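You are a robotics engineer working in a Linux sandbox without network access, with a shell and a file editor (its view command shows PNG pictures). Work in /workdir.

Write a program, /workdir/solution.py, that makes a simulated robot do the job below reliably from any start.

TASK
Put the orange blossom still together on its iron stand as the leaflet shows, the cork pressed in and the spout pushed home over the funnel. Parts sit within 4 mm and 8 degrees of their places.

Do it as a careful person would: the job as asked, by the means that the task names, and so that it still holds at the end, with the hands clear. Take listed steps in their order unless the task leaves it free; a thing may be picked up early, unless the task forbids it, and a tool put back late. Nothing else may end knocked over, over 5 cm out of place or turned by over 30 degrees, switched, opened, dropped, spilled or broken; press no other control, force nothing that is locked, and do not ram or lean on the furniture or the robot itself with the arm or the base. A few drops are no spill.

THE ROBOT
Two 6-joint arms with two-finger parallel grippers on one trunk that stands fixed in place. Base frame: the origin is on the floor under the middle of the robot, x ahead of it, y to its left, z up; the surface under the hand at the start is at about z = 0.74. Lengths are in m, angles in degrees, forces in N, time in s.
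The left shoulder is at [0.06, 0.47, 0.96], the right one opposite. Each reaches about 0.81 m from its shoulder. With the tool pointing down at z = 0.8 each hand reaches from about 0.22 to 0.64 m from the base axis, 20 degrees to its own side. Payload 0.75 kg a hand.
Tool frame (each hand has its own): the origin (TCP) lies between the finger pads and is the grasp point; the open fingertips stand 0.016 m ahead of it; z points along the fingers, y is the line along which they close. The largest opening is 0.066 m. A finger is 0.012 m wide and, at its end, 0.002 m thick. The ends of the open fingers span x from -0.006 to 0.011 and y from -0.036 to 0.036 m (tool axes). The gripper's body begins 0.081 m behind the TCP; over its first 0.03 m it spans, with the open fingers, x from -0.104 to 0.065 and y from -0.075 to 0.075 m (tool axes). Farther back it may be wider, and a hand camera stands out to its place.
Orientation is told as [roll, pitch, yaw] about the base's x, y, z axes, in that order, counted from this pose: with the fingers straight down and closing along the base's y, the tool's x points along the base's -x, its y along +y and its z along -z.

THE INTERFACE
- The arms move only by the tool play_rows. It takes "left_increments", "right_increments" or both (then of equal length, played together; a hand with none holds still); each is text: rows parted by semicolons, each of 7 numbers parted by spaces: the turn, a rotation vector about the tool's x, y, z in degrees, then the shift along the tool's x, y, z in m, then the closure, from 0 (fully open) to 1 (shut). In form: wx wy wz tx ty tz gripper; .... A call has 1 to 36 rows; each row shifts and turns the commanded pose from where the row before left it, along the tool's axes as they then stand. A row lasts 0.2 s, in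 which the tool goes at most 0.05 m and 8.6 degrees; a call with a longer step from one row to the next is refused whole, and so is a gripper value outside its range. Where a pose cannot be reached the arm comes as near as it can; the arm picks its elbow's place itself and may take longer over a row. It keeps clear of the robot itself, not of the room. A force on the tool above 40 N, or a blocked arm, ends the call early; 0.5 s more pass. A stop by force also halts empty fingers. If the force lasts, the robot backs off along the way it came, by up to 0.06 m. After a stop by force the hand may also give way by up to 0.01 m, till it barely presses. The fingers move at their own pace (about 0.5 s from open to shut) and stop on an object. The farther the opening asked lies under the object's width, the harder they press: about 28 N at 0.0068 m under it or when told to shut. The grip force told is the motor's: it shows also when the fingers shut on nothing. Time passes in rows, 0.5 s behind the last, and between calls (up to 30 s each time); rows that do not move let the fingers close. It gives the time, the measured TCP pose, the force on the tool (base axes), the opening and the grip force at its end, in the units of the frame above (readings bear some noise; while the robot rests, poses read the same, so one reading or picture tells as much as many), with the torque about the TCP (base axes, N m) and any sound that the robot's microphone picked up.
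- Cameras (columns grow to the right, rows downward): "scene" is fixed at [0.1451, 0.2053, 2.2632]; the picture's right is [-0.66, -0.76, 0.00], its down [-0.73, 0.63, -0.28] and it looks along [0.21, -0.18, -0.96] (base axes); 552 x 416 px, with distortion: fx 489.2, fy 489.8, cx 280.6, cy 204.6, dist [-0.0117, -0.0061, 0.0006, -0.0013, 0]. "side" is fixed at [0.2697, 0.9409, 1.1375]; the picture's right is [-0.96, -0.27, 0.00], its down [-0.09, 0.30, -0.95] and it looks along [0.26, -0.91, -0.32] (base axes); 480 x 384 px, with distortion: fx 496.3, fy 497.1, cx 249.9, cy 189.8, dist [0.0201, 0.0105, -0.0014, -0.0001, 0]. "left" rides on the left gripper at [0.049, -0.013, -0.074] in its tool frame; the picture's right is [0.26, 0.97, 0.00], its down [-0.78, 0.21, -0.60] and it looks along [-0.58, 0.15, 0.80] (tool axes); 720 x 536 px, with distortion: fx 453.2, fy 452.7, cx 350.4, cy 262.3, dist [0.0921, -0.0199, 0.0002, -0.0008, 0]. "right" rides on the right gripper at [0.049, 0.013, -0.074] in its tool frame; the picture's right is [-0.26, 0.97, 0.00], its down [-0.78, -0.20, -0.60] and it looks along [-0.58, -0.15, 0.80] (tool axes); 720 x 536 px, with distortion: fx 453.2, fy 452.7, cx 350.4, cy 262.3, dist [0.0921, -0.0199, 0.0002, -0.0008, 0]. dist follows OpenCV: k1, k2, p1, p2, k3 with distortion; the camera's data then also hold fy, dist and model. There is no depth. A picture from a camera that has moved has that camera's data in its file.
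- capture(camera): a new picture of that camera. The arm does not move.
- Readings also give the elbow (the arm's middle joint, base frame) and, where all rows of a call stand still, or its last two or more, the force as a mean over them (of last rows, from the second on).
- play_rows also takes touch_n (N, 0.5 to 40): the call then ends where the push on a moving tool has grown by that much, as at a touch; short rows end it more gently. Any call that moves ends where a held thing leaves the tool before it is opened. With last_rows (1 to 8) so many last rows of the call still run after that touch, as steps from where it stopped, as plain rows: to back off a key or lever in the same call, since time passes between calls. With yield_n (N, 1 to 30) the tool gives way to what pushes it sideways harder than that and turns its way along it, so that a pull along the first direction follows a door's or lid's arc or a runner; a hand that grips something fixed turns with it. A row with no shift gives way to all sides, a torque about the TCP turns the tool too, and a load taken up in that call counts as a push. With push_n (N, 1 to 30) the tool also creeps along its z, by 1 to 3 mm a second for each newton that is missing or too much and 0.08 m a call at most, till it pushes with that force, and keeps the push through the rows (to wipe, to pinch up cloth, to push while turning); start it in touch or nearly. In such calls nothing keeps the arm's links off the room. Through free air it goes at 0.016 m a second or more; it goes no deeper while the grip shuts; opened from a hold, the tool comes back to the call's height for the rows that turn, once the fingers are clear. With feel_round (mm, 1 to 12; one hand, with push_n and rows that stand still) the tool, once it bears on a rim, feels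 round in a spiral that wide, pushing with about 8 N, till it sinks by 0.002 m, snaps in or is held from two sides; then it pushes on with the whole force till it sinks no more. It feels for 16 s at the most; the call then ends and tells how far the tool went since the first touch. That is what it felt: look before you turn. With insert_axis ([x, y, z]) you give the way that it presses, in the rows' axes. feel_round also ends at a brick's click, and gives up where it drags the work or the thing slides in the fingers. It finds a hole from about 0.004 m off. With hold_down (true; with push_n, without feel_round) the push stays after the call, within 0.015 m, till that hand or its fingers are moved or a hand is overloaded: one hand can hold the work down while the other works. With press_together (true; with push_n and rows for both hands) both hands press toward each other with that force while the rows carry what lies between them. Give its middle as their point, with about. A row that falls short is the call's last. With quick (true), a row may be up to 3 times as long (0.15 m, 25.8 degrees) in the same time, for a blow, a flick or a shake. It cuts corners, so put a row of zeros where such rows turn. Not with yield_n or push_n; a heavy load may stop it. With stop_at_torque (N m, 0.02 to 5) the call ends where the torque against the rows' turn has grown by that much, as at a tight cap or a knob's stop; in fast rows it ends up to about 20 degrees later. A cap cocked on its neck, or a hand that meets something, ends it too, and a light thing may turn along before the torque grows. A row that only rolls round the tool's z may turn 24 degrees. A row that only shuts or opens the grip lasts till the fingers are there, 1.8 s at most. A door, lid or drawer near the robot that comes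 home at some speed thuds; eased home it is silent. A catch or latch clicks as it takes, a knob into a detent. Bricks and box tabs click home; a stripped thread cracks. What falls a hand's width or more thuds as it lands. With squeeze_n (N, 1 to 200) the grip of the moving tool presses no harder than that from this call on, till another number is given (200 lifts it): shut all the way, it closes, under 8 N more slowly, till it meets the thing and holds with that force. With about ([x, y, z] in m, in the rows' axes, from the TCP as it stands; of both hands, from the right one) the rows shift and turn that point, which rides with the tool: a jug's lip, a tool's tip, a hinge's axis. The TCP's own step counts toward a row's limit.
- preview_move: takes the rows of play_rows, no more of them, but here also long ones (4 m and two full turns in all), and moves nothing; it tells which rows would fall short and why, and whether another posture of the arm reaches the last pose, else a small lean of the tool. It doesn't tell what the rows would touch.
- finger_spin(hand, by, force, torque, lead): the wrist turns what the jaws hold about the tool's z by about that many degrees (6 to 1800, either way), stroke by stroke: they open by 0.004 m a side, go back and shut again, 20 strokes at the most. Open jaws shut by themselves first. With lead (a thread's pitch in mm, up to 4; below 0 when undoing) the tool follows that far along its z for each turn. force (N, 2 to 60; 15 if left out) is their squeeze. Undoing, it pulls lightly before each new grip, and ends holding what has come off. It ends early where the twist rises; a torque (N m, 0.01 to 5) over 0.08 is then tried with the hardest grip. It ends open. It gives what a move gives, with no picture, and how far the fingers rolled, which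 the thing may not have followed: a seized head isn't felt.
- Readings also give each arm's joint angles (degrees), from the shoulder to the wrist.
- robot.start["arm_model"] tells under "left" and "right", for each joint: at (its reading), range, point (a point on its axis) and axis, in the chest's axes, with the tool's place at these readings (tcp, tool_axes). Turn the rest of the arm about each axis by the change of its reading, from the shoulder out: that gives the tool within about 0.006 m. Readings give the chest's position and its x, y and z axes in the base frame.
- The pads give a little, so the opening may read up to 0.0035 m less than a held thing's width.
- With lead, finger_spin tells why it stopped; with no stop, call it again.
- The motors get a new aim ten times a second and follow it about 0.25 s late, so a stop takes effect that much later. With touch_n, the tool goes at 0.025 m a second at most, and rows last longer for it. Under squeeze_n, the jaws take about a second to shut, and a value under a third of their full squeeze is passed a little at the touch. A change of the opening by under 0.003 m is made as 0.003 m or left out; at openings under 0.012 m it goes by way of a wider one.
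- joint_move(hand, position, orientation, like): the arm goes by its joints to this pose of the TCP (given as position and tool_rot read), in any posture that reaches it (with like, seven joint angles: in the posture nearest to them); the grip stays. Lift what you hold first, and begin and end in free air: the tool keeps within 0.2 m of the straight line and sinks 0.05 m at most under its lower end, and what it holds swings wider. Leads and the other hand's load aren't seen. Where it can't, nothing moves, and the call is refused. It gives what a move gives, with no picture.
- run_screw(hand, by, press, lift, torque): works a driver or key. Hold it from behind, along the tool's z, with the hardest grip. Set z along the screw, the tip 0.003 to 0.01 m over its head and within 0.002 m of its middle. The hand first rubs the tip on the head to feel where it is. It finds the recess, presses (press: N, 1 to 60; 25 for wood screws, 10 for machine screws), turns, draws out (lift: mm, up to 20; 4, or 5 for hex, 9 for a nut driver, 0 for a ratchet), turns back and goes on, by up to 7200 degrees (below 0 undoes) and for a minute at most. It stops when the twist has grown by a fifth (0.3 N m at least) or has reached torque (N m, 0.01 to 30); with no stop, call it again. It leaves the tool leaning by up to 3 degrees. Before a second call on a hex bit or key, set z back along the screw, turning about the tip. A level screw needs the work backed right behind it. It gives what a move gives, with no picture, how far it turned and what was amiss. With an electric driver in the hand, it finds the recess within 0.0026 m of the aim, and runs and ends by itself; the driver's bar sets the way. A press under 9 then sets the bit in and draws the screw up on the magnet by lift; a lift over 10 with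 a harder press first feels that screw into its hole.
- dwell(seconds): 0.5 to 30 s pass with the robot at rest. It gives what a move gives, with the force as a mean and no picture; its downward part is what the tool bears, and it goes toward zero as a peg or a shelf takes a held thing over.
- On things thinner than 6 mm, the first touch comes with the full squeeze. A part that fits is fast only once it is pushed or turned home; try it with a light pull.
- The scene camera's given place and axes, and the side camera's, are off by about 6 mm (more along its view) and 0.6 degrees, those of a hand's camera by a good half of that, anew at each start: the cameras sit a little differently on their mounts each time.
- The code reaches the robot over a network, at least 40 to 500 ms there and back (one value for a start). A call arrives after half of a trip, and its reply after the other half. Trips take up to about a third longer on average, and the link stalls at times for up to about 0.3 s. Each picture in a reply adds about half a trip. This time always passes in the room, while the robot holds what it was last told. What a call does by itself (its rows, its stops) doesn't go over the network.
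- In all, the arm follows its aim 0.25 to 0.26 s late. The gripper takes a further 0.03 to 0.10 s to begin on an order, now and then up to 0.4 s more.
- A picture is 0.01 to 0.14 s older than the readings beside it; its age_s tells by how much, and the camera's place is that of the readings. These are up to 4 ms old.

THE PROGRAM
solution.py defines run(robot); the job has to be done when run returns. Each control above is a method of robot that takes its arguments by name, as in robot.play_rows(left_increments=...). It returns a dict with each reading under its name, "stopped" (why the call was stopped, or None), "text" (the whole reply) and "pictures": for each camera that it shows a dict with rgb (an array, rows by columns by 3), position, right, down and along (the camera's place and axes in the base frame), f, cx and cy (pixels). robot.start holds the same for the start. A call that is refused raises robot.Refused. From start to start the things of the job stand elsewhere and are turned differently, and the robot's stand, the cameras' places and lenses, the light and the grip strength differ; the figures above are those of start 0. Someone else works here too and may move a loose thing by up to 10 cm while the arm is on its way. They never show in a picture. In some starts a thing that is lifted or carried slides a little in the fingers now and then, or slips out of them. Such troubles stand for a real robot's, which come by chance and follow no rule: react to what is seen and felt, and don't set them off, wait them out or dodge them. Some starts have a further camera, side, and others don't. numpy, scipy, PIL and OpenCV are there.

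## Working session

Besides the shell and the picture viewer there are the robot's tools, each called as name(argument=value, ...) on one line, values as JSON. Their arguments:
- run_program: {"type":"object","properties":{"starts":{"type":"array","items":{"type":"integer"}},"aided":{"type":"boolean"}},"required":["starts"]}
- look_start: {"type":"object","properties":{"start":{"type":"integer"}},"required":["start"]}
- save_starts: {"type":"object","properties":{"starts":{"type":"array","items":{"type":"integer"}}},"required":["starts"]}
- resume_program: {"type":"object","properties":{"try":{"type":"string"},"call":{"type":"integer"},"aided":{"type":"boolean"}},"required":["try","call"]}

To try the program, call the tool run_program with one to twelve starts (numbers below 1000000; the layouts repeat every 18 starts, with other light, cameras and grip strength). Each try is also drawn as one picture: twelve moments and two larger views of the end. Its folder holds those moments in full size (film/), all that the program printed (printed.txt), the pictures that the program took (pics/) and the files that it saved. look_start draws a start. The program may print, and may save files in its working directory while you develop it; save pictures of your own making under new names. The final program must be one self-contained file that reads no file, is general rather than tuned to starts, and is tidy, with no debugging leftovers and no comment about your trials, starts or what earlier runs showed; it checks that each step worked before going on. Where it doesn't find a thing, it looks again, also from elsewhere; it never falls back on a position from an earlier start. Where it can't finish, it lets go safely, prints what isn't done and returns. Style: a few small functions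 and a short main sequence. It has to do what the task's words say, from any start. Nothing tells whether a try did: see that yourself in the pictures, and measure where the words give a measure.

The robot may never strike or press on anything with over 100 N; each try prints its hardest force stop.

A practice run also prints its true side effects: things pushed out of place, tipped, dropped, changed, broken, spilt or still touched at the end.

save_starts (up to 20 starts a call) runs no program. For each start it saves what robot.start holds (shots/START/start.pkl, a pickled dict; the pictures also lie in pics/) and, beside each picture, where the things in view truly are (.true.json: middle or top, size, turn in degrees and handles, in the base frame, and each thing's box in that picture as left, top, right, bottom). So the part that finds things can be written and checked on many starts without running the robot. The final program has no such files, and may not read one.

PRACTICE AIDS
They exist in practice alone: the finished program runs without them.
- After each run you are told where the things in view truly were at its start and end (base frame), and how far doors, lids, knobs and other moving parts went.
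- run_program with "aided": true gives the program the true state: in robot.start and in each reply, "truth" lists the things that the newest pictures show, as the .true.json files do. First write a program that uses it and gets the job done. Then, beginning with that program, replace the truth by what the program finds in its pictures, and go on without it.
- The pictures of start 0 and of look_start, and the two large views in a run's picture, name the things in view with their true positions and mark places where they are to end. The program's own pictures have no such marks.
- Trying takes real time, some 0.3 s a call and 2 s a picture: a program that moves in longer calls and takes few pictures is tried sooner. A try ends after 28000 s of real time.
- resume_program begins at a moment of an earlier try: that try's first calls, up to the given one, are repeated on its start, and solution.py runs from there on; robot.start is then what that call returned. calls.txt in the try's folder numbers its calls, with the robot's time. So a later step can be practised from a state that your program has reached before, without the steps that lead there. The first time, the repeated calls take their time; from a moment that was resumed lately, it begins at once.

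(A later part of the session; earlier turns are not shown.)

```bash
cd /workdir; ls; wc -l src/*.py dev/*.py; cat src/a_head.py src/b_shape.py src/c0_kin.py
```

```text
__pycache__
build.py
d
dev
dump.py
mont.py
old
pics
runs
shots
solution.py
src
start0
truth.py
v
   116 src/a_head.py
   153 src/b_shape.py
    69 src/c0_kin.py
    95 src/c1_parts.py
   131 src/d_things.py
   194 src/e_view.py
   129 src/f_arm.py
   184 src/g_bench.py
   146 src/h_find.py
   146 src/i_plan.py
   103 src/j_hands.py
    74 src/k0_press.py
   145 src/k_seat.py
   178 src/l_stand.py
    39 src/m_main.py
     3 dev/base.py
    27 dev/base0.py
    57 dev/calib.py
    24 dev/draw.py
    99 dev/e1.py
     2 dev/ed.py
    22 dev/fake.py
   102 dev/hook.py
    26 dev/kin0.py
   100 dev/lib0.py
     8 dev/mo.py
    63 dev/models0.py
    11 dev/pads.py
    12 dev/plot.py
    30 dev/replay.py
    11 dev/t1.py
    31 dev/t10.py
    23 dev/t11.py
    12 dev/t12.py
    15 dev/t13.py
    27 dev/t2.py
    12 dev/t20.py
    24 dev/t21.py
    26 dev/t22.py
     7 dev/t23.py
    12 dev/t24.py
    11 dev/t25.py
    19 dev/t26.py
    19 dev/t27.py
    18 dev/t28.py
    27 dev/t29.py
    15 dev/t3.py
    17 dev/t30.py
     5 dev/t31.py
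    13 dev/t32.py
    31 dev/t33.py
    11 dev/t34.py
    13 dev/t35.py
    10 dev/t36.py
    20 dev/t37.py
     9 dev/t4.py
     7 dev/t40.py
    27 dev/t41.py
    18 dev/t42.py
    11 dev/t43.py
    13 dev/t44.py
    15 dev/t45.py
    18 dev/t46.py
    21 dev/t47.py
    12 dev/t48.py
    19 dev/t5.py
    16 dev/t6.py
    28 dev/t7.py
    47 dev/t8.py
    13 dev/t9.py
     8 dev/tr.py
    29 dev/vis.py
    27 dev/x1.py
    10 dev/x2.py
    16 dev/x3.py
    14 dev/x4.py
    11 dev/x5.py
    11 dev/x6.py
    15 dev/x7.py
    31 dev/x8.py
    19 dev/xlib.py
  3382 total
"""Puts the orange blossom still together on its iron stand, in the leaflet's order."""
import itertools
from collections import namedtuple

import cv2
import numpy as np
from scipy.spatial import ConvexHull, cKDTree
from scipy.spatial.distance import cdist
from scipy.spatial.transform import Rotation

TABLE = 0.74
UP = np.array([0.0, 0.0, 1.0])


class Trouble(Exception):
    """A step did not go as it should."""


# ---------------------------------------------------------------- poses (4 x 4 matrices; m, degrees)

def unit(v):
    v = np.asarray(v, float)
    return v / (np.linalg.norm(v, axis=-1, keepdims=True) + 1e-12)


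def norm(v):
    return float(np.linalg.norm(v))


def wrap(degrees):
    return (degrees + 180) % 360 - 180


def pose(p=(0, 0, 0), R=np.eye(3)):
    """A pose, or an array of them."""
    T = np.zeros(np.broadcast_shapes(np.shape(p)[:-1], R.shape[:-2]) + (4, 4))
    T[..., :3, :3], T[..., :3, 3], T[..., 3, 3] = R, p, 1
    return T


def turn(axis, degrees):
    """The pose that turns about the x, y or z axis (0, 1, 2)."""
    c, s = np.cos(np.radians(degrees)), np.sin(np.radians(degrees))
    i, j = (axis + 1) % 3, (axis + 2) % 3
    T = pose(np.zeros(np.shape(degrees) + (3,)))
    T[..., i, i], T[..., i, j], T[..., j, i], T[..., j, j] = c, -s, s, c
    return T


def inv(T):
    return np.linalg.inv(T)


def apply(T, points):
    points = np.asarray(points, float)
    return points @ np.swapaxes(T[..., :3, :3], -1, -2) + (T[..., None, :3, 3] if T.ndim > 2 else T[:3, 3])


def shifted(T, by):
    return pose(T[..., :3, 3] + by, T[..., :3, :3])


def nudged(T, step):
    """T shifted by step[:3] and turned about its own origin by the rotation vector step[3:]."""
    return pose(T[:3, 3] + step[:3], cv2.Rodrigues(np.asarray(step[3:], float))[0] @ T[:3, :3])


def change(A, B):
    """The step that nudges pose A into pose B."""
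    return np.r_[B[:3, 3] - A[:3, 3], Rotation.from_matrix(B[:3, :3] @ A[:3, :3].T).as_rotvec()]


def heading(v):
    return float(np.degrees(np.arctan2(v[1], v[0])))


def level(degrees):
    return turn(2, degrees)[:3, 0]


def angle(a, b):
    return float(np.degrees(np.arccos(np.clip(unit(a) @ unit(b), -1, 1))))


def between(A, B, shares):
    """Poses on the straight way from A to B."""
    steps = np.outer(shares, change(A, B))
    return pose(A[:3, 3] + steps[:, :3], Rotation.from_rotvec(steps[:, 3:]).as_matrix() @ A[:3, :3])


def pointing(azimuth, tilt, spin=0):
    """A tool that leans from straight down towards the azimuth, its camera on the lower side unless spun."""
    return turn(2, azimuth) @ turn(1, 180 - np.asarray(tilt, float)) @ turn(2, spin)


def grid(*values):
    """All combinations of the values, as one array for each."""
    return [g.ravel() for g in np.meshgrid(*values, indexing="ij")]


def distinct(*columns):
    """The numbers of the rows that don't repeat an earlier one."""
    return np.sort(np.unique(np.c_[*columns], axis=0, return_index=True)[1])


def mm(x, y, z):
    return pose(np.stack(np.broadcast_arrays(x, y, z), -1) / 1000)


def frame(z, x=(1, 0, 0), p=(0, 0, 0)):
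    """A pose with the given z axis, its x axis as near to x as can be."""
    z = unit(z)
    y = np.cross(z, x)
    y = unit(y if norm(y) > 1e-6 else np.cross(z, (0, 1, 0)))
    return pose(p, np.c_[np.cross(y, z), y, z])


# ---------------------------------------------------------------- shapes

BACKGROUND, COPPER, BRASS, CORK, WOOD, IRON, TIN, GLASS, HAND, UNKNOWN = range(10)
# How each material differs from the table in redness, warmth and darkness: just across its outline, and all over.
LOOKS = np.array([[0, 0, 0], [.28, .46, 0], [.14, .44, 0], [.15, .31, 0], [.21, .28, .15],
                  [.04, .08, .6], [.05, .1, 0], [-.03, -.05, .03], [.03, .06, .65], [0, 0, 0]])
FILLS = np.array([[0, 0, .03], [.34, .66, .45], [.2, .57, .3], [.16, .35, .1], [.23, .34, .4],
                  [.12, .29, .8], [.06, .12, .08], [-.08, -.09, .2]])
Lathe = namedtuple("Lathe", "profile stuff at")
Prism = namedtuple("Prism", "bottom top stuff")


def lathe(profile, stuff, at=(0, 0, 0), axis=(0, 0, 1)):
    """A turned piece; its profile (radius, height in mm) runs outward, up and back in."""
    return Lathe(np.array(profile, float) / 1000, stuff, frame(axis, p=np.array(at) / 1000))


def band(radius, height, thick):
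    ring = [(radius - 1, height - thick / 2), (radius + .3, height - thick / 2), (radius + .3, height + thick / 2),
            (radius - 1, height + thick / 2)]
    return lathe(ring, BRASS)


def pipe(points, radius, stuff):
    """A bent tube through the points (mm)."""
    points = np.array(points, float)
    return [lathe([(radius, -.3), (radius, norm(b - a) + .3)], stuff, a, b - a) for a, b in zip(points, points[1:])]


def prism(outline, low, high, stuff):
    """A convex slab over an anticlockwise outline (mm)."""
    bottom, top = (np.c_[outline, np.full(len(outline), z)] / 1000 for z in (low, high))
    return Prism(bottom, top, stuff)


def rounded(corners, radius):
    """The outline that runs round anticlockwise corners at a distance."""
    corners = np.array(corners, float)
    outward = [heading(b - a) - 90 for a, b in zip(np.roll(corners, 1, 0), corners)]
    return np.array([c + radius * level(t)[:2] for c, a, b in zip(corners, outward, np.roll(outward, -1))
                     for t in np.linspace(a, a + (b - a) % 360, 5)])


def thinned(points, apart):
    return points[np.unique(np.round(points / apart), axis=0, return_index=True)[1]]


def skin(piece):
    """Points all over a turned piece."""
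    line = np.vstack([np.linspace(a, b, 2 + int(norm(b - a) / 0.005)) for a, b in zip(piece.profile, piece.profile[1:])])
    phi, i = grid(np.linspace(0, 2 * np.pi, 120), range(len(line)))
    return apply(piece.at, np.c_[line[i, 0] * np.cos(phi), line[i, 0] * np.sin(phi), line[i, 1]])


class Shape:
    """Turned pieces and convex slabs, which can be hit by rays and tell where their edges show."""

    def __init__(self, *pieces):
        self.lathes = [p for p in pieces if isinstance(p, Lathe)]
        self.prisms = [p for p in pieces if isinstance(p, Prism)]
        self.planes = []
        seams = [s for p in self.lathes for s in self._circles(p)] + [s for p in self.prisms for s in self._ridges(p)]
        self.seams = np.vstack(seams)
        self.skin = thinned(np.vstack([self.seams[:, :3], *map(skin, self.lathes)]), 0.003)
        self.middle = (self.seams[:, :3].min(0) + self.seams[:, :3].max(0)) / 2
        self.radius = np.linalg.norm(self.seams[:, :3] - self.middle, axis=1).max() + 0.001

    @staticmethod
    def _seam(points, tangents, before, after, convex):
        """Rows of: point, tangent, the normals on both sides, convex or not, number along the seam."""
        n = len(points)
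        return np.c_[points, *(np.broadcast_to(v, (n, 3)) for v in (tangents, before, after)),
                     np.full(n, convex), np.arange(n)]

    def _circles(self, piece):
        steps = unit(np.diff(piece.profile, axis=0))
        for i, (r, z) in enumerate(piece.profile):
            a, b = steps[max(i - 1, 0)], steps[min(i, len(steps) - 1)]
            if r > 1e-4:
                phi = np.linspace(0, 2 * np.pi, int(2000 * np.pi * r), endpoint=False)
                out = np.c_[np.cos(phi), np.sin(phi), 0 * phi] @ piece.at[:3, :3].T
                axis = piece.at[:3, 2]
                yield self._seam(piece.at[:3, 3] + r * out + z * axis, np.cross(axis, out), a[1] * out - a[0] * axis,
                                 b[1] * out - b[0] * axis, a[0] * b[1] >= a[1] * b[0])

    def _ridges(self, piece):
        bottom, top = piece.bottom, piece.top
        following = np.roll(np.arange(len(top)), -1)
        sides = unit(np.cross(bottom[following] - bottom, top - bottom))
        up = unit(np.cross(top[1] - top[0], top[2] - top[1]))
        normals = np.vstack([sides, up, -up])
        self.planes.append((normals, (normals * np.vstack([bottom, top[0], bottom[0]])).sum(1)))
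        for i, j in enumerate(following):
            for a, b, m, n in ((bottom[i], bottom[j], sides[i], -up), (top[i], top[j], sides[i], up),
                               (bottom[j], top[j], sides[i], sides[j])):
                count = max(1, int(1000 * norm(b - a)))
                yield self._seam(a + np.outer((np.arange(count) + .5) / count, b - a), unit(b - a), m, n, True)

    def edges(self, eye, stride):
        """Outlines and creases as seen from eye, stride mm apart: points, tangents and outward directions."""
        s = self.seams[(self.seams[:, 13] + stride // 2) % stride == 0]
        front = [((eye - s[:, :3]) * s[:, k:k + 3]).sum(1) > 0 for k in (6, 9)]
        crease = (s[:, 6:9] * s[:, 9:12]).sum(1) < 0.6
        s = s[(front[0] != front[1]) & (s[:, 12] > 0) | front[0] & front[1] & crease]
        found = [np.c_[s[:, :6], unit(s[:, 6:9] + s[:, 9:12])]]
        for piece in self.lathes:
            x, y, z = apply(inv(piece.at), eye)
            for a, b in zip(piece.profile, piece.profile[1:]):
                dr, dz = unit(b - a)
                cosine = (dz * a[0] + dr * (z - a[1])) / (dz * np.hypot(x, y) + 1e-12)
                count = round(1000 * norm(b - a) / stride)
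                if dz > 0.02 and abs(cosine) < 1 and count:
                    line = a + np.outer((np.arange(count) + .5) / count, b - a)
                    for phi in np.arctan2(y, x) + np.arccos(cosine) * np.array([1, -1]):
                        plane = np.array([piece.at[:3, :2] @ [np.cos(phi), np.sin(phi)], piece.at[:3, 2]])
                        ways = np.r_[[dr, dz] @ plane, [dz, -dr] @ plane]
                        found.append(np.c_[piece.at[:3, 3] + line @ plane, np.tile(ways, (count, 1))])
        return np.vstack(found)

    def cast(self, eye, rays):
        """How far each unit ray from eye runs till it hits, and the material there."""
        far, stuff = np.full(len(rays), np.inf), np.zeros(len(rays), int)
        offset = self.middle - eye
        near = np.flatnonzero(offset @ offset - np.maximum(rays @ offset, 0) ** 2 < self.radius ** 2)
        if len(near):
            hits = [(self._hit_lathe(p, eye, rays[near]), p.stuff) for p in self.lathes]
            hits += [(self._hit_prism(*planes, eye, rays[near]), p.stuff) for p, planes in zip(self.prisms, self.planes)]
            depths = np.array([h[0] for h in hits])
            far[near] = depths.min(0)
            stuff[near] = np.array([h[1] for h in hits])[depths.argmin(0)]
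        return far, stuff

    @staticmethod
    def _hit_lathe(piece, eye, rays):
        o, d = apply(inv(piece.at), eye), (rays @ piece.at[:3, :3]).T[:, :, None]
        (r0, z0), (r1, z1) = piece.profile[:-1].T, piece.profile[1:].T
        z1 = np.where(abs(z1 - z0) < 1e-6, z0 + 1e-6, z1)
        slope = (r1 - r0) / (z1 - z0)
        r, dr = r0 + slope * (o[2] - z0), slope * d[2]
        a, b, c = d[0] ** 2 + d[1] ** 2 - dr ** 2, o[0] * d[0] + o[1] * d[1] - r * dr, o[0] ** 2 + o[1] ** 2 - r ** 2
        with np.errstate(all="ignore"):
            t = (-b + np.sqrt(b * b - a * c) * np.array([-1, 1])[:, None, None]) / a
            share = (o[2] + t * d[2] - z0) / (z1 - z0)
            return np.where((t > 0.005) & (share >= 0) & (share <= 1), t, np.inf).min((0, 2))

    @staticmethod
    def _hit_prism(normals, offsets, eye, rays):
        rate = rays @ normals.T + 1e-12
        t = (offsets - normals @ eye) / rate
        enter, leave = np.where(rate < 0, t, 0).max(1), np.where(rate > 0, t, np.inf).min(1)
        return np.where(enter < leave, enter, np.inf)



# ---------------------------------------------------------------- the arms' geometry

# Joint by joint: the axis it turns about and the link that follows it.
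LINKS = ((2, (0, 0, 0)), (1, (0.06, 0, 0.3)), (1, (0, 0, 0.3)), (2, (0, 0, 0)), (1, (0, 0, 0)), (2, (0, 0, 0.1998)))
UPPER_ARM, FOREARM, WRIST_TO_TCP = (norm(LINKS[i][1]) for i in (1, 2, 5))
BEND = np.degrees(np.arctan2(0.06, 0.3))
# The joint angles that are used: within the ranges, and away from a straight elbow or wrist.
LOWEST, HIGHEST = np.array([-110, -70, 24, -165, 12, -168]), np.array([110, 67, 150, 165, 122, 168])


def shoulder(side):
    return np.array([0.06, 0.47 * side, 0.96])


def links(side, joints):
    """The poses of the six joints and of the tool. Side is 1 for the left arm and -1 for the right."""
    joints = np.asarray(joints, float)
    T, poses = pose(shoulder(side)), []
    for i, (axis, link) in enumerate(LINKS):
        T = T @ turn(axis, joints[..., i] * (-side if axis == 2 else 1))
        poses.append(T)
        T = T @ pose(link)
    return np.stack([*poses, T], -3)


def joint_slopes(side, joints):
    """How the tool is nudged by a radian of each joint."""
    poses = links(side, joints)
    axes = np.array([T[:3, axis] * (-side if axis == 2 else 1) for T, (axis, _) in zip(poses, LINKS)])
    return np.c_[np.cross(axes, poses[6, :3, 3] - poses[:6, :3, 3]), axes].T


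def joints_for(side, tool):
    """The joint angles for tool poses; out of reach, the elbow comes out straight."""
    x, y, z = np.moveaxis(tool[..., :3, 3] - WRIST_TO_TCP * tool[..., :3, 2] - shoulder(side), -1, 0)
    d = np.sqrt(x * x + y * y + z * z)
    swing = np.degrees(np.arctan2(y, x))
    inner = np.arccos(np.clip((UPPER_ARM ** 2 + d * d - FOREARM ** 2) / (2 * UPPER_ARM * d), -1, 1))
    lift = np.degrees(np.arctan2(np.hypot(x, y), z) - inner) - BEND
    elbow = np.degrees(np.arccos(np.clip((d * d - UPPER_ARM ** 2 - FOREARM ** 2) / (2 * UPPER_ARM * FOREARM), -1, 1))) + BEND
    M = turn(1, -lift - elbow) @ turn(2, -swing) @ tool
    wrist = np.degrees([np.arctan2(M[..., 1, 2], M[..., 0, 2]), np.arccos(np.clip(M[..., 2, 2], -1, 1)),
                        np.arctan2(M[..., 2, 1], -M[..., 2, 0])])
    return np.stack([-side * swing, lift, elbow, -side * wrist[0], wrist[1], -side * wrist[2]], -1)


def finger(side):
    def end(x0, x1, y0, y1, z):
        return np.array([(x0, side * y0, z), (x1, side * y0, z), (x1, side * y1, z), (x0, side * y1, z)])[::side] / 1000
    return Prism(end(-30.3, 25, 8, 37.8, -65), end(-1.2, 8.9, 0, 1.5, 16.1), HAND)


def hand_balls(side, gap):
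    """Balls that fill the hand, the fingers' first: rows of x, y, z in the tool's frame, radius and room wanted."""
    balls = [(*(f.top[i] + share * (f.bottom[i] - f.top[i]) + (0, way * gap / 2, 0)), 0.004 * share, 0.003 + 0.012 * share)
             for way in (1, -1) for f in [finger(way)] for i in range(4) for share in (0, .06, .14, .25, .4, .55, .7, .85, 1)]
    body = [(0, y, -96, 23) for y in range(-58, 59, 29)] + [(56, -13 * side, -83, 14), (36, -13 * side, -100, 12)]
    body += [(-82, 0, -97, 28), (-45, 0, -115, 16), (0, 0, -130, 30), (0, 0, -165, 36), (0, 0, -200, 42)]
    return np.vstack([balls, np.c_[body, np.full(len(body), 20)] / 1000])


FINGER_BALLS = 72
FOREARM_BALLS = np.array([(0, 0, z, 0.036, 0.03) for z in np.arange(0, 0.27, 0.045)])


def camera_mount(side):
    return frame((-0.5774, 0.1528 * side, 0.802), (0.2563 * side, 0.9666, 0), (0.0487, -0.013 * side, -0.0737))
```

```bash
cd /workdir; cat src/c1_parts.py src/d_things.py
```

```text
# ---------------------------------------------------------------- the things on the table (mm)

# Grips are tool poses in a part's frame, on a place of the given width. Rests are the ways in which it
# can lie on the table, the usual one first. Its seat is its pose on its support, reached from the entry.
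Kind = namedtuple("Kind", "shape rests grips width support seat entry", defaults=[None] * 5)
PAD = mm(3, 0, 8)
SEATS = (-60, 90)
CUP = (-86.2, 0, 80)


def grips(radius, heights, tilts, back=0):
    """Grips all round a part's axis that close along its radius."""
    around, height, tilt, way, spin = grid(range(0, 360, 10), heights, tilts, (90, -90) if radius else (90,), (0, 180))
    ahead = np.sign(radius * way) * (tilt / 26) ** 3   # a leaning finger overlaps a wall behind its tip
    return turn(2, around) @ mm(radius, ahead, height) @ pointing(way, tilt, spin) @ mm(0, 0, -back) @ inv(PAD)


def sleeve_grips():
    side, roll, tilt, spin = grid((90, -90), (-30, -15, 0, 15, 30), range(-30, 61, 10), (0, 180))
    return mm(24, 0, 0) @ turn(0, side + roll) @ pointing(180, tilt, spin) @ mm(0, 0, -4) @ inv(PAD)


def knob(low, high, top, stuff):
    return lathe([(7, low), (7, high)], stuff), lathe([(0, high), (10.7, high), (10.7, top - 1.5), (9.2, top), (0, top)], BRASS)


def seat_ring(x, outer, inner):
    profile = [(outer + .5, 4.4), (outer, 4.4), (outer, 16.8), (inner, 16.8), (inner - 2.2, 11.8), (inner - 2.2, 4.4), (inner - 2.7, 4.4)]
    return lathe(profile, IRON, (x, 0, 0))


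def block(half, height):
    square = half * np.array([(-1, -1), (1, -1), (1, 1), (-1, 1)])
    return Shape(prism(square, 0, height, WOOD), lathe([(8, height), (8, height + .1), (7.9, height + .1), (7.9, height)], WOOD))


UPRIGHT = pose()
STEEP = (20, 30, 40, 50, 60)
KINDS = {
    "stand": Kind(
        Shape(prism(rounded([(-100.5, -33.9), (100.5, -17.5), (100.5, 17.5), (-100.5, 33.9)], 29.5), 0, 4.4, IRON),
              seat_ring(SEATS[0], 56.1, 53.1), seat_ring(SEATS[1], 33.5, 31)),
        [UPRIGHT], np.vstack([mm(x, 0, 0) @ grips(r, [16.5], STEEP) for x, r in zip(SEATS, (54, 32))]), 5),
    "boiler": Kind(
        Shape(lathe([(0, 0), (47.9, 0), (47.9, 14), (58.4, 25), (68.4, 39.5), (70.5, 54.8), (65.3, 71.5), (56.3, 83.6),
                     (56.1, 100), (52.9, 100), (52.9, 90)], COPPER)),
        [UPRIGHT], grips(54.5, [95], STEEP), 3.2, "stand", mm(SEATS[0], 0, 4.4), mm(0, 0, 12.4)),
    "pan": Kind(
        Shape(lathe([(48.3, 0), (50, 0), (50, 12), (59, 12), (64.7, 22), (64.7, 64.4), (72.7, 65), (72.7, 73), (72, 73), (70.2, 69),
                     (61, 69), (61, 16), (48.2, 16), (48.2, 0), (48.3, 0)], COPPER), band(64.7, 45.9, 2.5)),
        [UPRIGHT], grips(66.8, [66], STEEP), 11.7, "boiler", mm(0, 0, 88), mm(0, 0, 12)),
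    "sieve": Kind(
        Shape(lathe([(0, 0), (55.4, 0), (55.4, 3.4), (0, 3.4)], TIN), *knob(3.4, 16.7, 31, BRASS)),
        [UPRIGHT], grips(0, [26], (0, 10, 20, 25, 30, 35)), 21.4, "pan", mm(0, 0, 16), mm(0, 0, 57)),
    "ring": Kind(
        Shape(lathe([(61, 0), (68, 0), (68, 10), (60.2, 10), (60.2, 0), (61, 0)], CORK)),
        [UPRIGHT], grips(64.1, [14.5], STEEP), 7.8, "pan", mm(0, 0, 69), mm(0, 0, 4)),
    "cooler": Kind(
        Shape(lathe([(0, 0), (57.1, 0), (58.3, 5.6), (58.3, 16.9), (68.9, 16.9), (68.9, 21.5), (66.1, 24.1), (66.1, 105),
                     (62.9, 105), (62.9, 30)], COPPER), band(66.1, 50.1, 2),
              lathe([(8.8, 64), (8.8, 70), (4.7, 70), (4.7, 104), (3.7, 106), (0, 106)], BRASS, (0, 0, 31.9), (1, 0, 0)),
              *pipe([(-65, 0, 47), (-80.2, 0, 47), (-84.4, 0, 48.8), (-86.2, 0, 53), (-86.2, 0, 61)], 5.9, BRASS),
              lathe([(5.9, -20), (10.4, -15), (10.4, 0), (7.3, 0), (7.3, -15), (0, -15)], BRASS, CUP)),
        [UPRIGHT], grips(64.5, [96], STEEP), 3.2, "pan", mm(0, 0, 62.1), mm(0, 0, 17)),
    "cork": Kind(
        Shape(lathe([(0, 0), (5.8, 0), (7, 3.5), (7, 11.4), (11, 11.4), (11, 27), (0, 27)], CORK)),
        [mm(0, 0, 27) @ turn(0, 180), mm(0, 0, 11) @ turn(1, 90) @ mm(0, 0, -16)],
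        grips(0, [15, 19], (30, 45, 60, 75, 90, 105, 120, 128, 135, 143, 150), 3), 22, "cooler", mm(*CUP) @ mm(0, 0, -10.2), mm(0, 0, 10.2)),
    "lid": Kind(
        Shape(lathe([(0, 0), (58.8, 0), (58.8, 7.1), (68, 7.1), (68, 8.8), (46, 17.4), (20, 22), (0, 24)], COPPER),
              *knob(23, 35.6, 50, COPPER)),
        [UPRIGHT], grips(0, [45], (10, *STEEP)), 21.2, "cooler", mm(0, 0, 98), mm(0, 0, 7)),
    "bottle": Kind(
        Shape(lathe([(0, 0), (26.8, 0), (26.8, 59.8), (21.8, 73.7), (11.4, 83.6), (11.4, 104), (7.8, 104), (7.8, 83.6)], GLASS)),
        [UPRIGHT, mm(0, 0, 26.8) @ turn(1, 90) @ mm(0, 0, -50)], grips(0, [96], range(10, 81, 10)), 22.8,
        "stand", mm(SEATS[1], 0, 4.4), mm(0, 0, 12.4)),
    "funnel": Kind(
        Shape(lathe([(0, 0), (5.6, 0), (7, 4.1), (7, 12.7), (25.5, 35.7), (25.5, 46), (24.2, 46), (24.2, 37), (4.8, 19.7),
                     (4.8, 1)], TIN)),
        [UPRIGHT, mm(0, 0, 18.8) @ turn(1, 62) @ mm(0, 0, -28)], grips(0, [41], range(10, 81, 10)), 51,
        "bottle", mm(0, 0, 90.3), mm(0, 0, 13.7)),
    "spout": Kind(
        Shape(lathe([(0, 30), (6.5, 30), (6.5, 0), (8.5, 0), (8.5, 36.6), (5, 43)], BRASS, axis=(1, 0, 0)),
              *pipe([(43, 0, 0), (65.4, 0, 0), (70.8, 0, -1.1), (75.5, 0, -4.2), (78.6, 0, -8.8), (79.7, 0, -14.3)], 5, COPPER),
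              lathe([(5, 14.3), (5, 27), (0, 27)], COPPER, (79.7, 0, 0), (0, 0, -1))),
        [mm(0, 0, 8.2) @ turn(0, side) @ mm(-43, 0, 5) for side in (90, -90)], sleeve_grips(), 17,
        "cooler", mm(70, 0, 31.9), mm(36, 0, 0)),
    "cork block": Kind(block(22, 18), [UPRIGHT]),
    "funnel block": Kind(block(25, 22), [UPRIGHT]),
}
ORDER = ("boiler", "pan", "sieve", "ring", "cooler", "cork", "lid", "bottle", "funnel", "spout")
BLOCKS = ("cork block", "funnel block")
OBLONG = ("stand", "spout", *BLOCKS)


# ---------------------------------------------------------------- poses that are known only so well

def spread(shift, degrees):
    """Standard deviations of a pose: mm along and degrees about three axes."""
    return np.r_[np.broadcast_to(shift, 3) / 1000, np.radians(np.broadcast_to(degrees, 3))]


class Doubt:
    """The joint covariance of all things' poses, six states for each: a Kalman filter's memory."""

    def __init__(self):
        self.P, self.things = np.zeros((0, 0)), []

    def add(self, thing):
        self.things.append(thing)
        self.P = np.pad(self.P, (0, 6))
        return slice(len(self.P) - 6, len(self.P))

    def correct(self, step):
        for thing in self.things:
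            if step[thing.slot].any():
                thing.correct(step[thing.slot])

    def save(self):
        return self.P.copy(), [(thing.parent, thing.local) for thing in self.things]

    def restore(self, saved):
        self.P = saved[0].copy()
        for thing, (parent, local) in zip(self.things, saved[1]):
            thing.parent, thing.local = parent, local


class Thing:
    """A pose that rides on its parent's, or lies in the room, perhaps with a shape."""

    round = False   # whether it looks the same however it is turned about its z axis

    def __init__(self, doubt, parent=None, local=UPRIGHT, unsure=0, shape=None):
        self.doubt, self.shape, self.slot = doubt, shape, doubt.add(self)
        self.put(parent, local, unsure)

    def put(self, parent, local, unsure):
        self.parent, self.local = parent, local
        self.loosen(unsure, kept=0)

    def loosen(self, unsure, kept=1):
        P = self.doubt.P
        P[self.slot] *= kept
        P[:, self.slot] *= kept
        P[self.slot, self.slot] += np.diag(np.broadcast_to(unsure, 6) ** 2)

    def correct(self, step):
        self.local = nudged(self.local, step)

    @property
    def at(self):
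        return self.parent.at @ self.local if self.parent else self.local

    def own_slopes(self):
        return np.kron(np.eye(2), self.parent.at[:3, :3]) if self.parent else np.eye(6)

    def slopes(self):
        """How each state of the filter nudges this pose."""
        J = np.zeros((6, len(self.doubt.P)))
        if self.parent:
            J = self.parent.slopes()
            J[:3] += np.cross(J[3:].T, self.at[:3, 3] - self.parent.at[:3, 3]).T
        J[:, self.slot] = self.own_slopes()
        return J

    def cast(self, eye, rays):
        at = self.at
        return self.shape.cast(apply(inv(at), eye), rays @ at[:3, :3])


class Joints(Thing):
    """An arm's joints; what is unsure is how far their true angles lie off the readings."""

    def __init__(self, doubt, side):
        self.side, self.read, self.known = side, np.zeros(6), (None, None)
        super().__init__(doubt, Thing(doubt, unsure=spread(3.5, 0.1)), np.zeros(6), np.radians([1, 1, 1, 2.2, 2.2, 2.2]))

    def correct(self, step):
        self.local = self.local + np.degrees(step)

    @property
    def angles(self):
        return self.read + self.local

    def geometry(self):
        angles = self.angles
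        if not np.array_equal(angles, self.known[0]):
            self.known = angles, (links(self.side, angles)[6], joint_slopes(self.side, angles))
        return self.known[1]

    @property
    def at(self):
        return self.parent.at @ self.geometry()[0]

    def own_slopes(self):
        return self.geometry()[1]


class Part(Thing):
    """A thing on the table. It is lost while its place is not known."""

    def __init__(self, doubt, name):
        self.name, self.kind, self.lost = name, KINDS[name], True
        self.round = name not in (*OBLONG, "cooler")
        super().__init__(doubt, shape=self.kind.shape, local=pose((0, 0, -1)))

    def skin(self):
        return apply(self.at, self.shape.skin)

    def middle(self):
        return apply(self.at, self.shape.middle)


class Balls:
    """Rows of x, y, z and radius that can hide things from a camera."""

    def __init__(self, balls):
        self.balls = balls

    def cast(self, eye, rays):
        offset = self.balls[:, :3] - eye
        along = rays @ offset.T
        hit = (along > 0) & ((offset * offset).sum(1) - along * along < self.balls[:, 3] ** 2)
        return np.where(hit, along - self.balls[:, 3], np.inf).min(1), np.full(len(rays), UNKNOWN)
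```

```bash
cd /workdir; cat src/e_view.py src/f_arm.py
```

```text
# ---------------------------------------------------------------- fitting shapes to pictures

def tones(rgb):
    """Redness, warmth and darkness of colours."""
    r, g, b = np.moveaxis(rgb, -1, 0)
    y = (r + g) / 2
    return np.stack([(r - g) / (r + g + 20), (y - b) / (y + b + 20), -np.log((r + g + b) / 3 + 12) / 2], -1)


def sample(image, pixels):
    pixels = np.float32(pixels)
    return cv2.remap(image, pixels[..., 0], pixels[..., 1], cv2.INTER_LINEAR, borderMode=cv2.BORDER_REPLICATE)


class View:
    """A picture without distortion, and the lens that took it."""

    def __init__(self, picture, lens):
        self.lens, self.blurred = lens, {}
        K = np.array([[picture["f"], 0, picture["cx"]], [0, picture.get("fy", picture["f"]), picture["cy"]], [0, 0, 1]])
        distortion, self.size = np.array(picture.get("dist", np.zeros(5)), float), picture["rgb"].shape[1::-1]
        self.K = cv2.getOptimalNewCameraMatrix(K, distortion, self.size, 0)[0]
        maps = cv2.initUndistortRectifyMap(K, distortion, None, self.K, self.size, cv2.CV_32FC1)
        rgb = cv2.remap(np.float32(picture["rgb"]), *maps, cv2.INTER_CUBIC, borderMode=cv2.BORDER_REPLICATE)
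        self.rgb = np.maximum(cv2.GaussianBlur(rgb, (0, 0), 0.6), 0)

    @property
    def eye(self):
        return self.lens.at[:3, 3]

    def tones(self, blur):
        if blur not in self.blurred:
            self.blurred[blur] = cv2.GaussianBlur(tones(self.rgb), (0, 0), blur)
        return self.blurred[blur]

    def project(self, points):
        p = apply(inv(self.lens.at), points) @ self.K.T
        return p[..., :2] / np.maximum(p[..., 2:], 1e-3)

    def rays(self, pixels):
        return unit(np.c_[pixels, np.ones(len(pixels))] @ np.linalg.inv(self.K).T) @ self.lens.at[:3, :3].T

    def inside(self, pixels, margin=8):
        return ((pixels > margin) & (pixels + 1 + margin < self.size)).all(-1)

    def cast(self, things, pixels):
        """Distance and material of the nearest of the things at each pixel."""
        eye, rays = self.eye, self.rays(pixels)
        far, stuff = np.array([thing.cast(eye, rays) for thing in things]).swapaxes(0, 1)
        return far.min(0), np.where(np.isfinite(far.min(0)), stuff[far.argmin(0), np.arange(len(pixels))], BACKGROUND).astype(int)


class Edges:
    """Points on the edges of a thing that a view should show, with the step of tones due at each."""

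    def __init__(self, view, thing, others=(), apart=4):
        self.view, self.thing = view, thing
        eye = apply(inv(thing.at), view.eye)
        self.local = thing.shape.edges(eye, max(1, round(1000 * apart * norm(thing.shape.middle - eye) / view.K[0, 0])))
        whole = len(self.local)
        self.local = self.local[view.inside(view.project(self.points()))]
        proud = self.points() + 0.0003 * self.turned(6)
        everything = [thing, *(other for other in others if other is not thing)]
        self.local = self.local[view.cast(everything, view.project(proud))[0] > np.linalg.norm(proud - view.eye, axis=1) - 0.0005]
        pixels, normals = self.pixels()
        before, after = view.cast(everything, np.vstack([pixels - normals, pixels + normals]))[1].reshape(2, -1)
        usable = (np.maximum(before, after) != BACKGROUND) & (np.maximum(before, after) != UNKNOWN)
        self.local, self.due = self.local[usable], (LOOKS[after] - LOOKS[before])[usable]
        self.weights = np.minimum(np.linalg.norm(self.due, axis=1) + 0.15, 0.6)
        self.length, self.share = apart * len(self.local), len(self.local) / max(whole, 1)

    def turned(self, column):
        return self.local[:, column:column + 3] @ self.thing.at[:3, :3].T

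    def points(self):
        return apply(self.thing.at, self.local[:, :3])

    def pixels(self):
        """Where the points fall in the picture, and the edges' normals there."""
        points = self.points()
        pixels = self.view.project(points)
        along = unit(self.view.project(points + 1e-4 * self.turned(3)) - pixels)
        return pixels, np.c_[along[:, 1], -along[:, 0]]

    def merit(self, step):
        """How well steps of tones (points x trials x 3) match those that are due, from 0 to 1."""
        size = np.linalg.norm(self.due, axis=1)[:, None]
        matched = np.clip(np.einsum("nkc,nc->nk", step, unit(self.due)) / (0.6 * size + 1e-6), 0, 1)
        contrast, known = (step * step).sum(2), np.minimum(size / 0.18, 1)
        return known * matched + (1 - known) * 0.8 * contrast / (contrast + 0.05 ** 2)

    def search(self, reach):
        """For each point, the steps of colour within reach pixels across its edge: where, and how fitting."""
        pixels, normals = self.pixels()
        steps = np.arange(-reach - 2, reach + 3)
        lines = pixels[:, None] + steps[:, None] * normals[:, None]
        along = np.c_[-normals[:, 1], normals[:, 0]][:, None]
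        rgb = sum(sample(self.view.rgb, lines + d * along) for d in (-1.5, 0, 1.5)) / 3
        slope = np.linalg.norm(rgb[:, 2:] - rgb[:, :-2], axis=2)
        a, b, c = slope[:, :-2], slope[:, 1:-1], slope[:, 2:]
        offset = steps[2:-2] + np.clip((a - c) / (2 * (a - 2 * b + c) - 1e-6), -.5, .5)
        tone = tones(rgb)
        merit = self.merit(tone[:, 4:] - tone[:, :-4]) * (b >= a) * (b > c) * b / (b + 3)
        return pixels[:, None] + offset[..., None] * normals[:, None], merit

    def pulls(self, places, merit, width):
        """Each point's distance (pixels) to the steps found near it, and the trust in that."""
        pixels, normals = self.pixels()
        gaps = np.einsum("nkc,nc->nk", places - pixels[:, None], normals)
        weights = merit ** 2 * np.exp(-0.5 * (gaps / width) ** 2)
        total = weights.sum(1)
        return (weights * gaps).sum(1) / (total + 1e-9), total / (total + 0.1)

    def shifts(self, reach, count):
        """The best few shifts (pixels) that lay the points on fitting steps of colour, and their scores."""
        pixels, normals = self.pixels()
        blur = max(1, round(reach / 16))
        line = np.arange(-reach, reach + 1e-6, 1.5 * blur)
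        trials = np.c_[*grid(line, line)]
        before, after = (sample(self.view.tones(blur), pixels[:, None] + trials + d * blur * normals[:, None]) for d in (-1.5, 1.5))
        score = np.float32(self.weights @ self.merit(after - before) / self.weights.sum())
        peaks = np.flatnonzero(score >= cv2.dilate(score.reshape(len(line), -1), np.ones((5, 5), np.uint8)).ravel())
        return [(score[i], trials[i]) for i in peaks[np.argsort(-score[peaks])[:count]]]

    def slopes(self):
        """How each state of the filter moves each point across its edge, in pixels."""
        lens, points = self.view.lens, self.points()
        x, y, z = apply(inv(lens.at), points).T
        n = self.pixels()[1] * np.diag(self.view.K)[:2]
        push = (np.c_[n, -(n[:, 0] * x + n[:, 1] * y) / z] / z[:, None]) @ lens.at[:3, :3].T
        twist = np.cross(self.turned(0), push)
        if self.thing.round:
            twist -= np.outer(twist @ self.thing.at[:3, 2], self.thing.at[:3, 2])
        return (np.c_[push, twist] @ self.thing.slopes()
                - np.c_[push, np.cross(points - lens.at[:3, 3], push)] @ lens.slopes())

    def vagueness(self):
        """By how many pixels the points may lie off."""
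        J = self.slopes()
        return float(np.sqrt(np.percentile(((J @ self.thing.doubt.P) * J).sum(1), 90)))

    def agreement(self):
        """The share of the edges that the picture bears out."""
        return float(self.weights @ self.pulls(*self.search(3), 1.2)[1] / self.weights.sum()) if self.length else 0.0


def refine(view, thing, others, widest, shift=None):
    """Corrects all poses till the thing's edges lie on those in the picture; gives their agreement."""
    doubt = thing.doubt
    moved, P = np.zeros(len(doubt.P)), doubt.P

    def pull(edges, gaps, weights):
        J = edges.slopes()
        A = (J.T * weights) @ J
        after = np.linalg.solve(np.eye(len(moved)) + doubt.P @ A, doubt.P)
        step = after @ (J.T @ (weights * gaps) + A @ moved) - moved
        doubt.correct(step)
        moved[:] += step
        return (after + after.T) / 2

    for width in [w for w in (11, 7, 4.5, 3, 1.8, 1.1) if w <= max(widest, 1.8)]:
        edges = Edges(view, thing, others, max(4, 1.5 * width))
        if shift is not None:
            pull(edges, edges.pixels()[1] @ shift, np.full(len(edges.local), 0.02))
            edges, shift = Edges(view, thing, others, max(4, 1.5 * width)), None
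        if len(edges.local) < 4:
            return 0.0
        steps = edges.search(int(2 * width + 1))
        for _ in range(3):
            gaps, trust = edges.pulls(*steps, width)
            P = pull(edges, gaps, trust / (width + 0.7) ** 2)
    surprise = moved @ np.linalg.solve(doubt.P + 1e-12 * np.eye(len(moved)), moved)
    doubt.P = P
    return edges.agreement() - 0.004 * max(0, surprise - 25)


def track(view, thing, others):
    """Fits a thing that should be about where it is thought to be; gives the agreement of the best fit."""
    edges, doubt = Edges(view, thing, others, 7), thing.doubt
    if not edges.length:
        return 0.0
    vague = edges.vagueness()
    trials = [(min(2.5 * vague, 11), None)]
    if vague > 4:
        trials += [(7, shift) for _, shift in edges.shifts(min(2.5 * vague, 70), 2)]
    before, fits = doubt.save(), []
    for widest, shift in trials:
        doubt.restore(before)
        fits.append((refine(view, thing, others, widest, shift), doubt.save()))
    score, after = max(fits, key=lambda fit: fit[0])
    doubt.restore(after if score > FAIR else before)
    return score


# ---------------------------------------------------------------- the arms

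WIDEST = 0.066
PLAY = np.array([0.14, 1.1, 0.5, 0.13, 0.22, 0.18])   # degrees that friction holds each joint off its command
WOBBLE = spread(1.5, 0.4)                             # what the joints' offsets leave unexplained
SLIP = spread((2.5, 0.7, 2.5), (3, 4, 3))             # how far a part may shift between the pads


def read_pose(reply, name):
    R = Rotation.from_euler("xyz", reply[name + "_tool_rot"], degrees=True).as_matrix()
    return pose(reply[name + "_position"], R @ np.diag([-1.0, 1, -1]))


class Arm:
    """An arm with its hand and camera. It is steered in true joint angles, with friction and sag made up for."""

    def __init__(self, doubt, name, side, reply):
        self.name, self.side, self.joints = name, side, Joints(doubt, side)
        self.tool = Thing(doubt, self.joints, unsure=WOBBLE)
        self.lens = Thing(doubt, self.tool, camera_mount(side), spread(3, 0.3))
        self.fingers = [Thing(doubt, self.tool, shape=Shape(finger(way))) for way in (1, -1)]
        self.pad = Thing(doubt, self.tool, PAD)
        self.aim, self.sag, self.bare_sag, self.slack = read_pose(reply, name), np.zeros(6), np.zeros(6), np.zeros(6)
        self.opening, self.held = WIDEST, None
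        self.joints.read = joints_for(side, self.aim)
        self.read(reply)

    def read(self, reply):
        before = self.joints.at
        self.joints.read, self.gap = joints_for(self.side, read_pose(reply, self.name)), reply[self.name + "_finger_gap"]
        self.force = np.array(reply[self.name + "_contact_force"])
        step = change(before, self.joints.at)
        kept = np.exp(-norm(step[:3]) / 0.4 - norm(step[3:]) / 2)
        self.tool.local = nudged(UPRIGHT, kept * change(UPRIGHT, self.tool.local))
        self.tool.loosen(WOBBLE * np.sqrt(1 - kept ** 2), kept)
        for jaw, way in zip(self.fingers, (1, -1)):
            jaw.put(self.tool, pose((0, way * self.gap / 2, 0)), spread((0, 0.2, 0), 0))

    def hold(self, part, grip):
        self.pad.put(self.tool, PAD, SLIP)
        part.put(self.pad, inv(grip @ PAD), 0)
        self.held, self.bare_sag = part, self.sag

    def holds(self):
        """Whether the fingers stand as far apart as the held part is wide."""
        return self.held is not None and max(0.0015, self.held.kind.width / 1000 - 0.007) < self.gap < WIDEST - 0.003

    @property
    def grip(self):
        """The tool's pose in the frame of the part that it holds."""
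        return inv(self.pad.local @ self.held.local)

    def solve(self, tools):
        """The joint angles that put the tool at these poses."""
        return joints_for(self.side, inv(self.joints.parent.at) @ tools @ inv(self.tool.local))

    def leeway(self, angles):
        """By how many degrees the joints keep within their limits."""
        return np.minimum(angles - LOWEST, HIGHEST - angles).min(-1)

    def balls(self, angles, gap, load=None):
        """The balls that fill hand and forearm, then points of a load: their places, radii and the room wanted."""
        poses = self.joints.parent.at @ links(self.side, angles)
        hand = hand_balls(self.side, gap)
        if load is not None:
            hand = np.vstack([hand, np.c_[load, np.zeros(len(load)), np.full(len(load), 0.012)]])
        places = np.concatenate([apply(poses[..., 6, :, :] @ self.tool.local, hand[:, :3]),
                                 apply(poses[..., 2, :, :], FOREARM_BALLS[:, :3])], -2)
        return places, *np.vstack([hand, FOREARM_BALLS])[:, 3:].T

    def bulk(self):
        """The arm as it stands, without its fingers: rows of x, y, z and radius."""
        places, radii, _ = self.balls(self.joints.angles, self.gap)
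        return np.c_[places, radii][FINGER_BALLS:]

    def knuckles(self):
        """The fingers' roots, which hide part of the hand's own view."""
        y = self.gap / 2 + np.arange(0.018, 0.05, 0.007)
        return np.array([(*apply(self.tool.at, (0.017, y, -0.049)), 0.012) for y in (*y, *-y)])

    def lag(self):
        return joints_for(self.side, self.aim) - self.joints.read

    def learn(self, moved):
        """Takes the sag from how far the joints trail their command after a move."""
        lag = self.lag()
        self.sag = self.sag + np.minimum(abs(moved), 1) * (lag - self.sag - PLAY * self.slack)
        self.sag = np.clip(np.clip(self.sag, lag - PLAY, lag + PLAY), -5.5, 5.5)

    def commands(self, path):
        """The poses to command for a path of joint angles."""
        commands, self.slack = [], np.clip((self.lag() - self.sag) / PLAY, -1, 1)
        for before, angles in zip([self.joints.angles, *path], path):
            self.slack = np.clip(self.slack + (angles - before) / 0.15, -1, 1)
            commands.append(angles - self.joints.local + self.sag + PLAY * self.slack)
        return links(self.side, np.array(commands))[:, 6]

    def rows(self, commands):
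        rows = []
        for command in commands:
            step = change(UPRIGHT, inv(self.aim) @ command)
            self.aim = command
            rows.append(" ".join(f"{v:.6f}" for v in (*np.degrees(step[3:]), *step[:3], 1 - self.opening / WIDEST)))
        return rows

    def distance(self, tool):
        step = change(self.tool.at, tool)
        return max(norm(step[:3]), 0.15 * norm(step[3:]))

    def line(self, tool, count):
        """Joint angles along the straight way to a pose."""
        path = self.solve(between(self.tool.at, tool, np.arange(1, count + 1) / count))
        if self.leeway(path).min() < min(-3, self.leeway(self.joints.angles) - 1):
            raise Trouble(f"a pose is out of the {self.name} arm's reach")
        return path


def in_short_steps(starts, paths):
    """Paths of poses of equal length, with more poses put in wherever a step of one is too long for a row."""
    longer = [[] for _ in paths]
    for poses in zip(*paths):
        steps = [change(a, b) for a, b in zip(starts, poses)]
        count = int(max(max(norm(s[:3]) / 0.045, np.degrees(norm(s[3:])) / 8) for s in steps)) + 1
        for path, a, b in zip(longer, starts, poses):
            path.extend(between(a, b, np.arange(1, count + 1) / count))
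        starts = poses
    return longer
```

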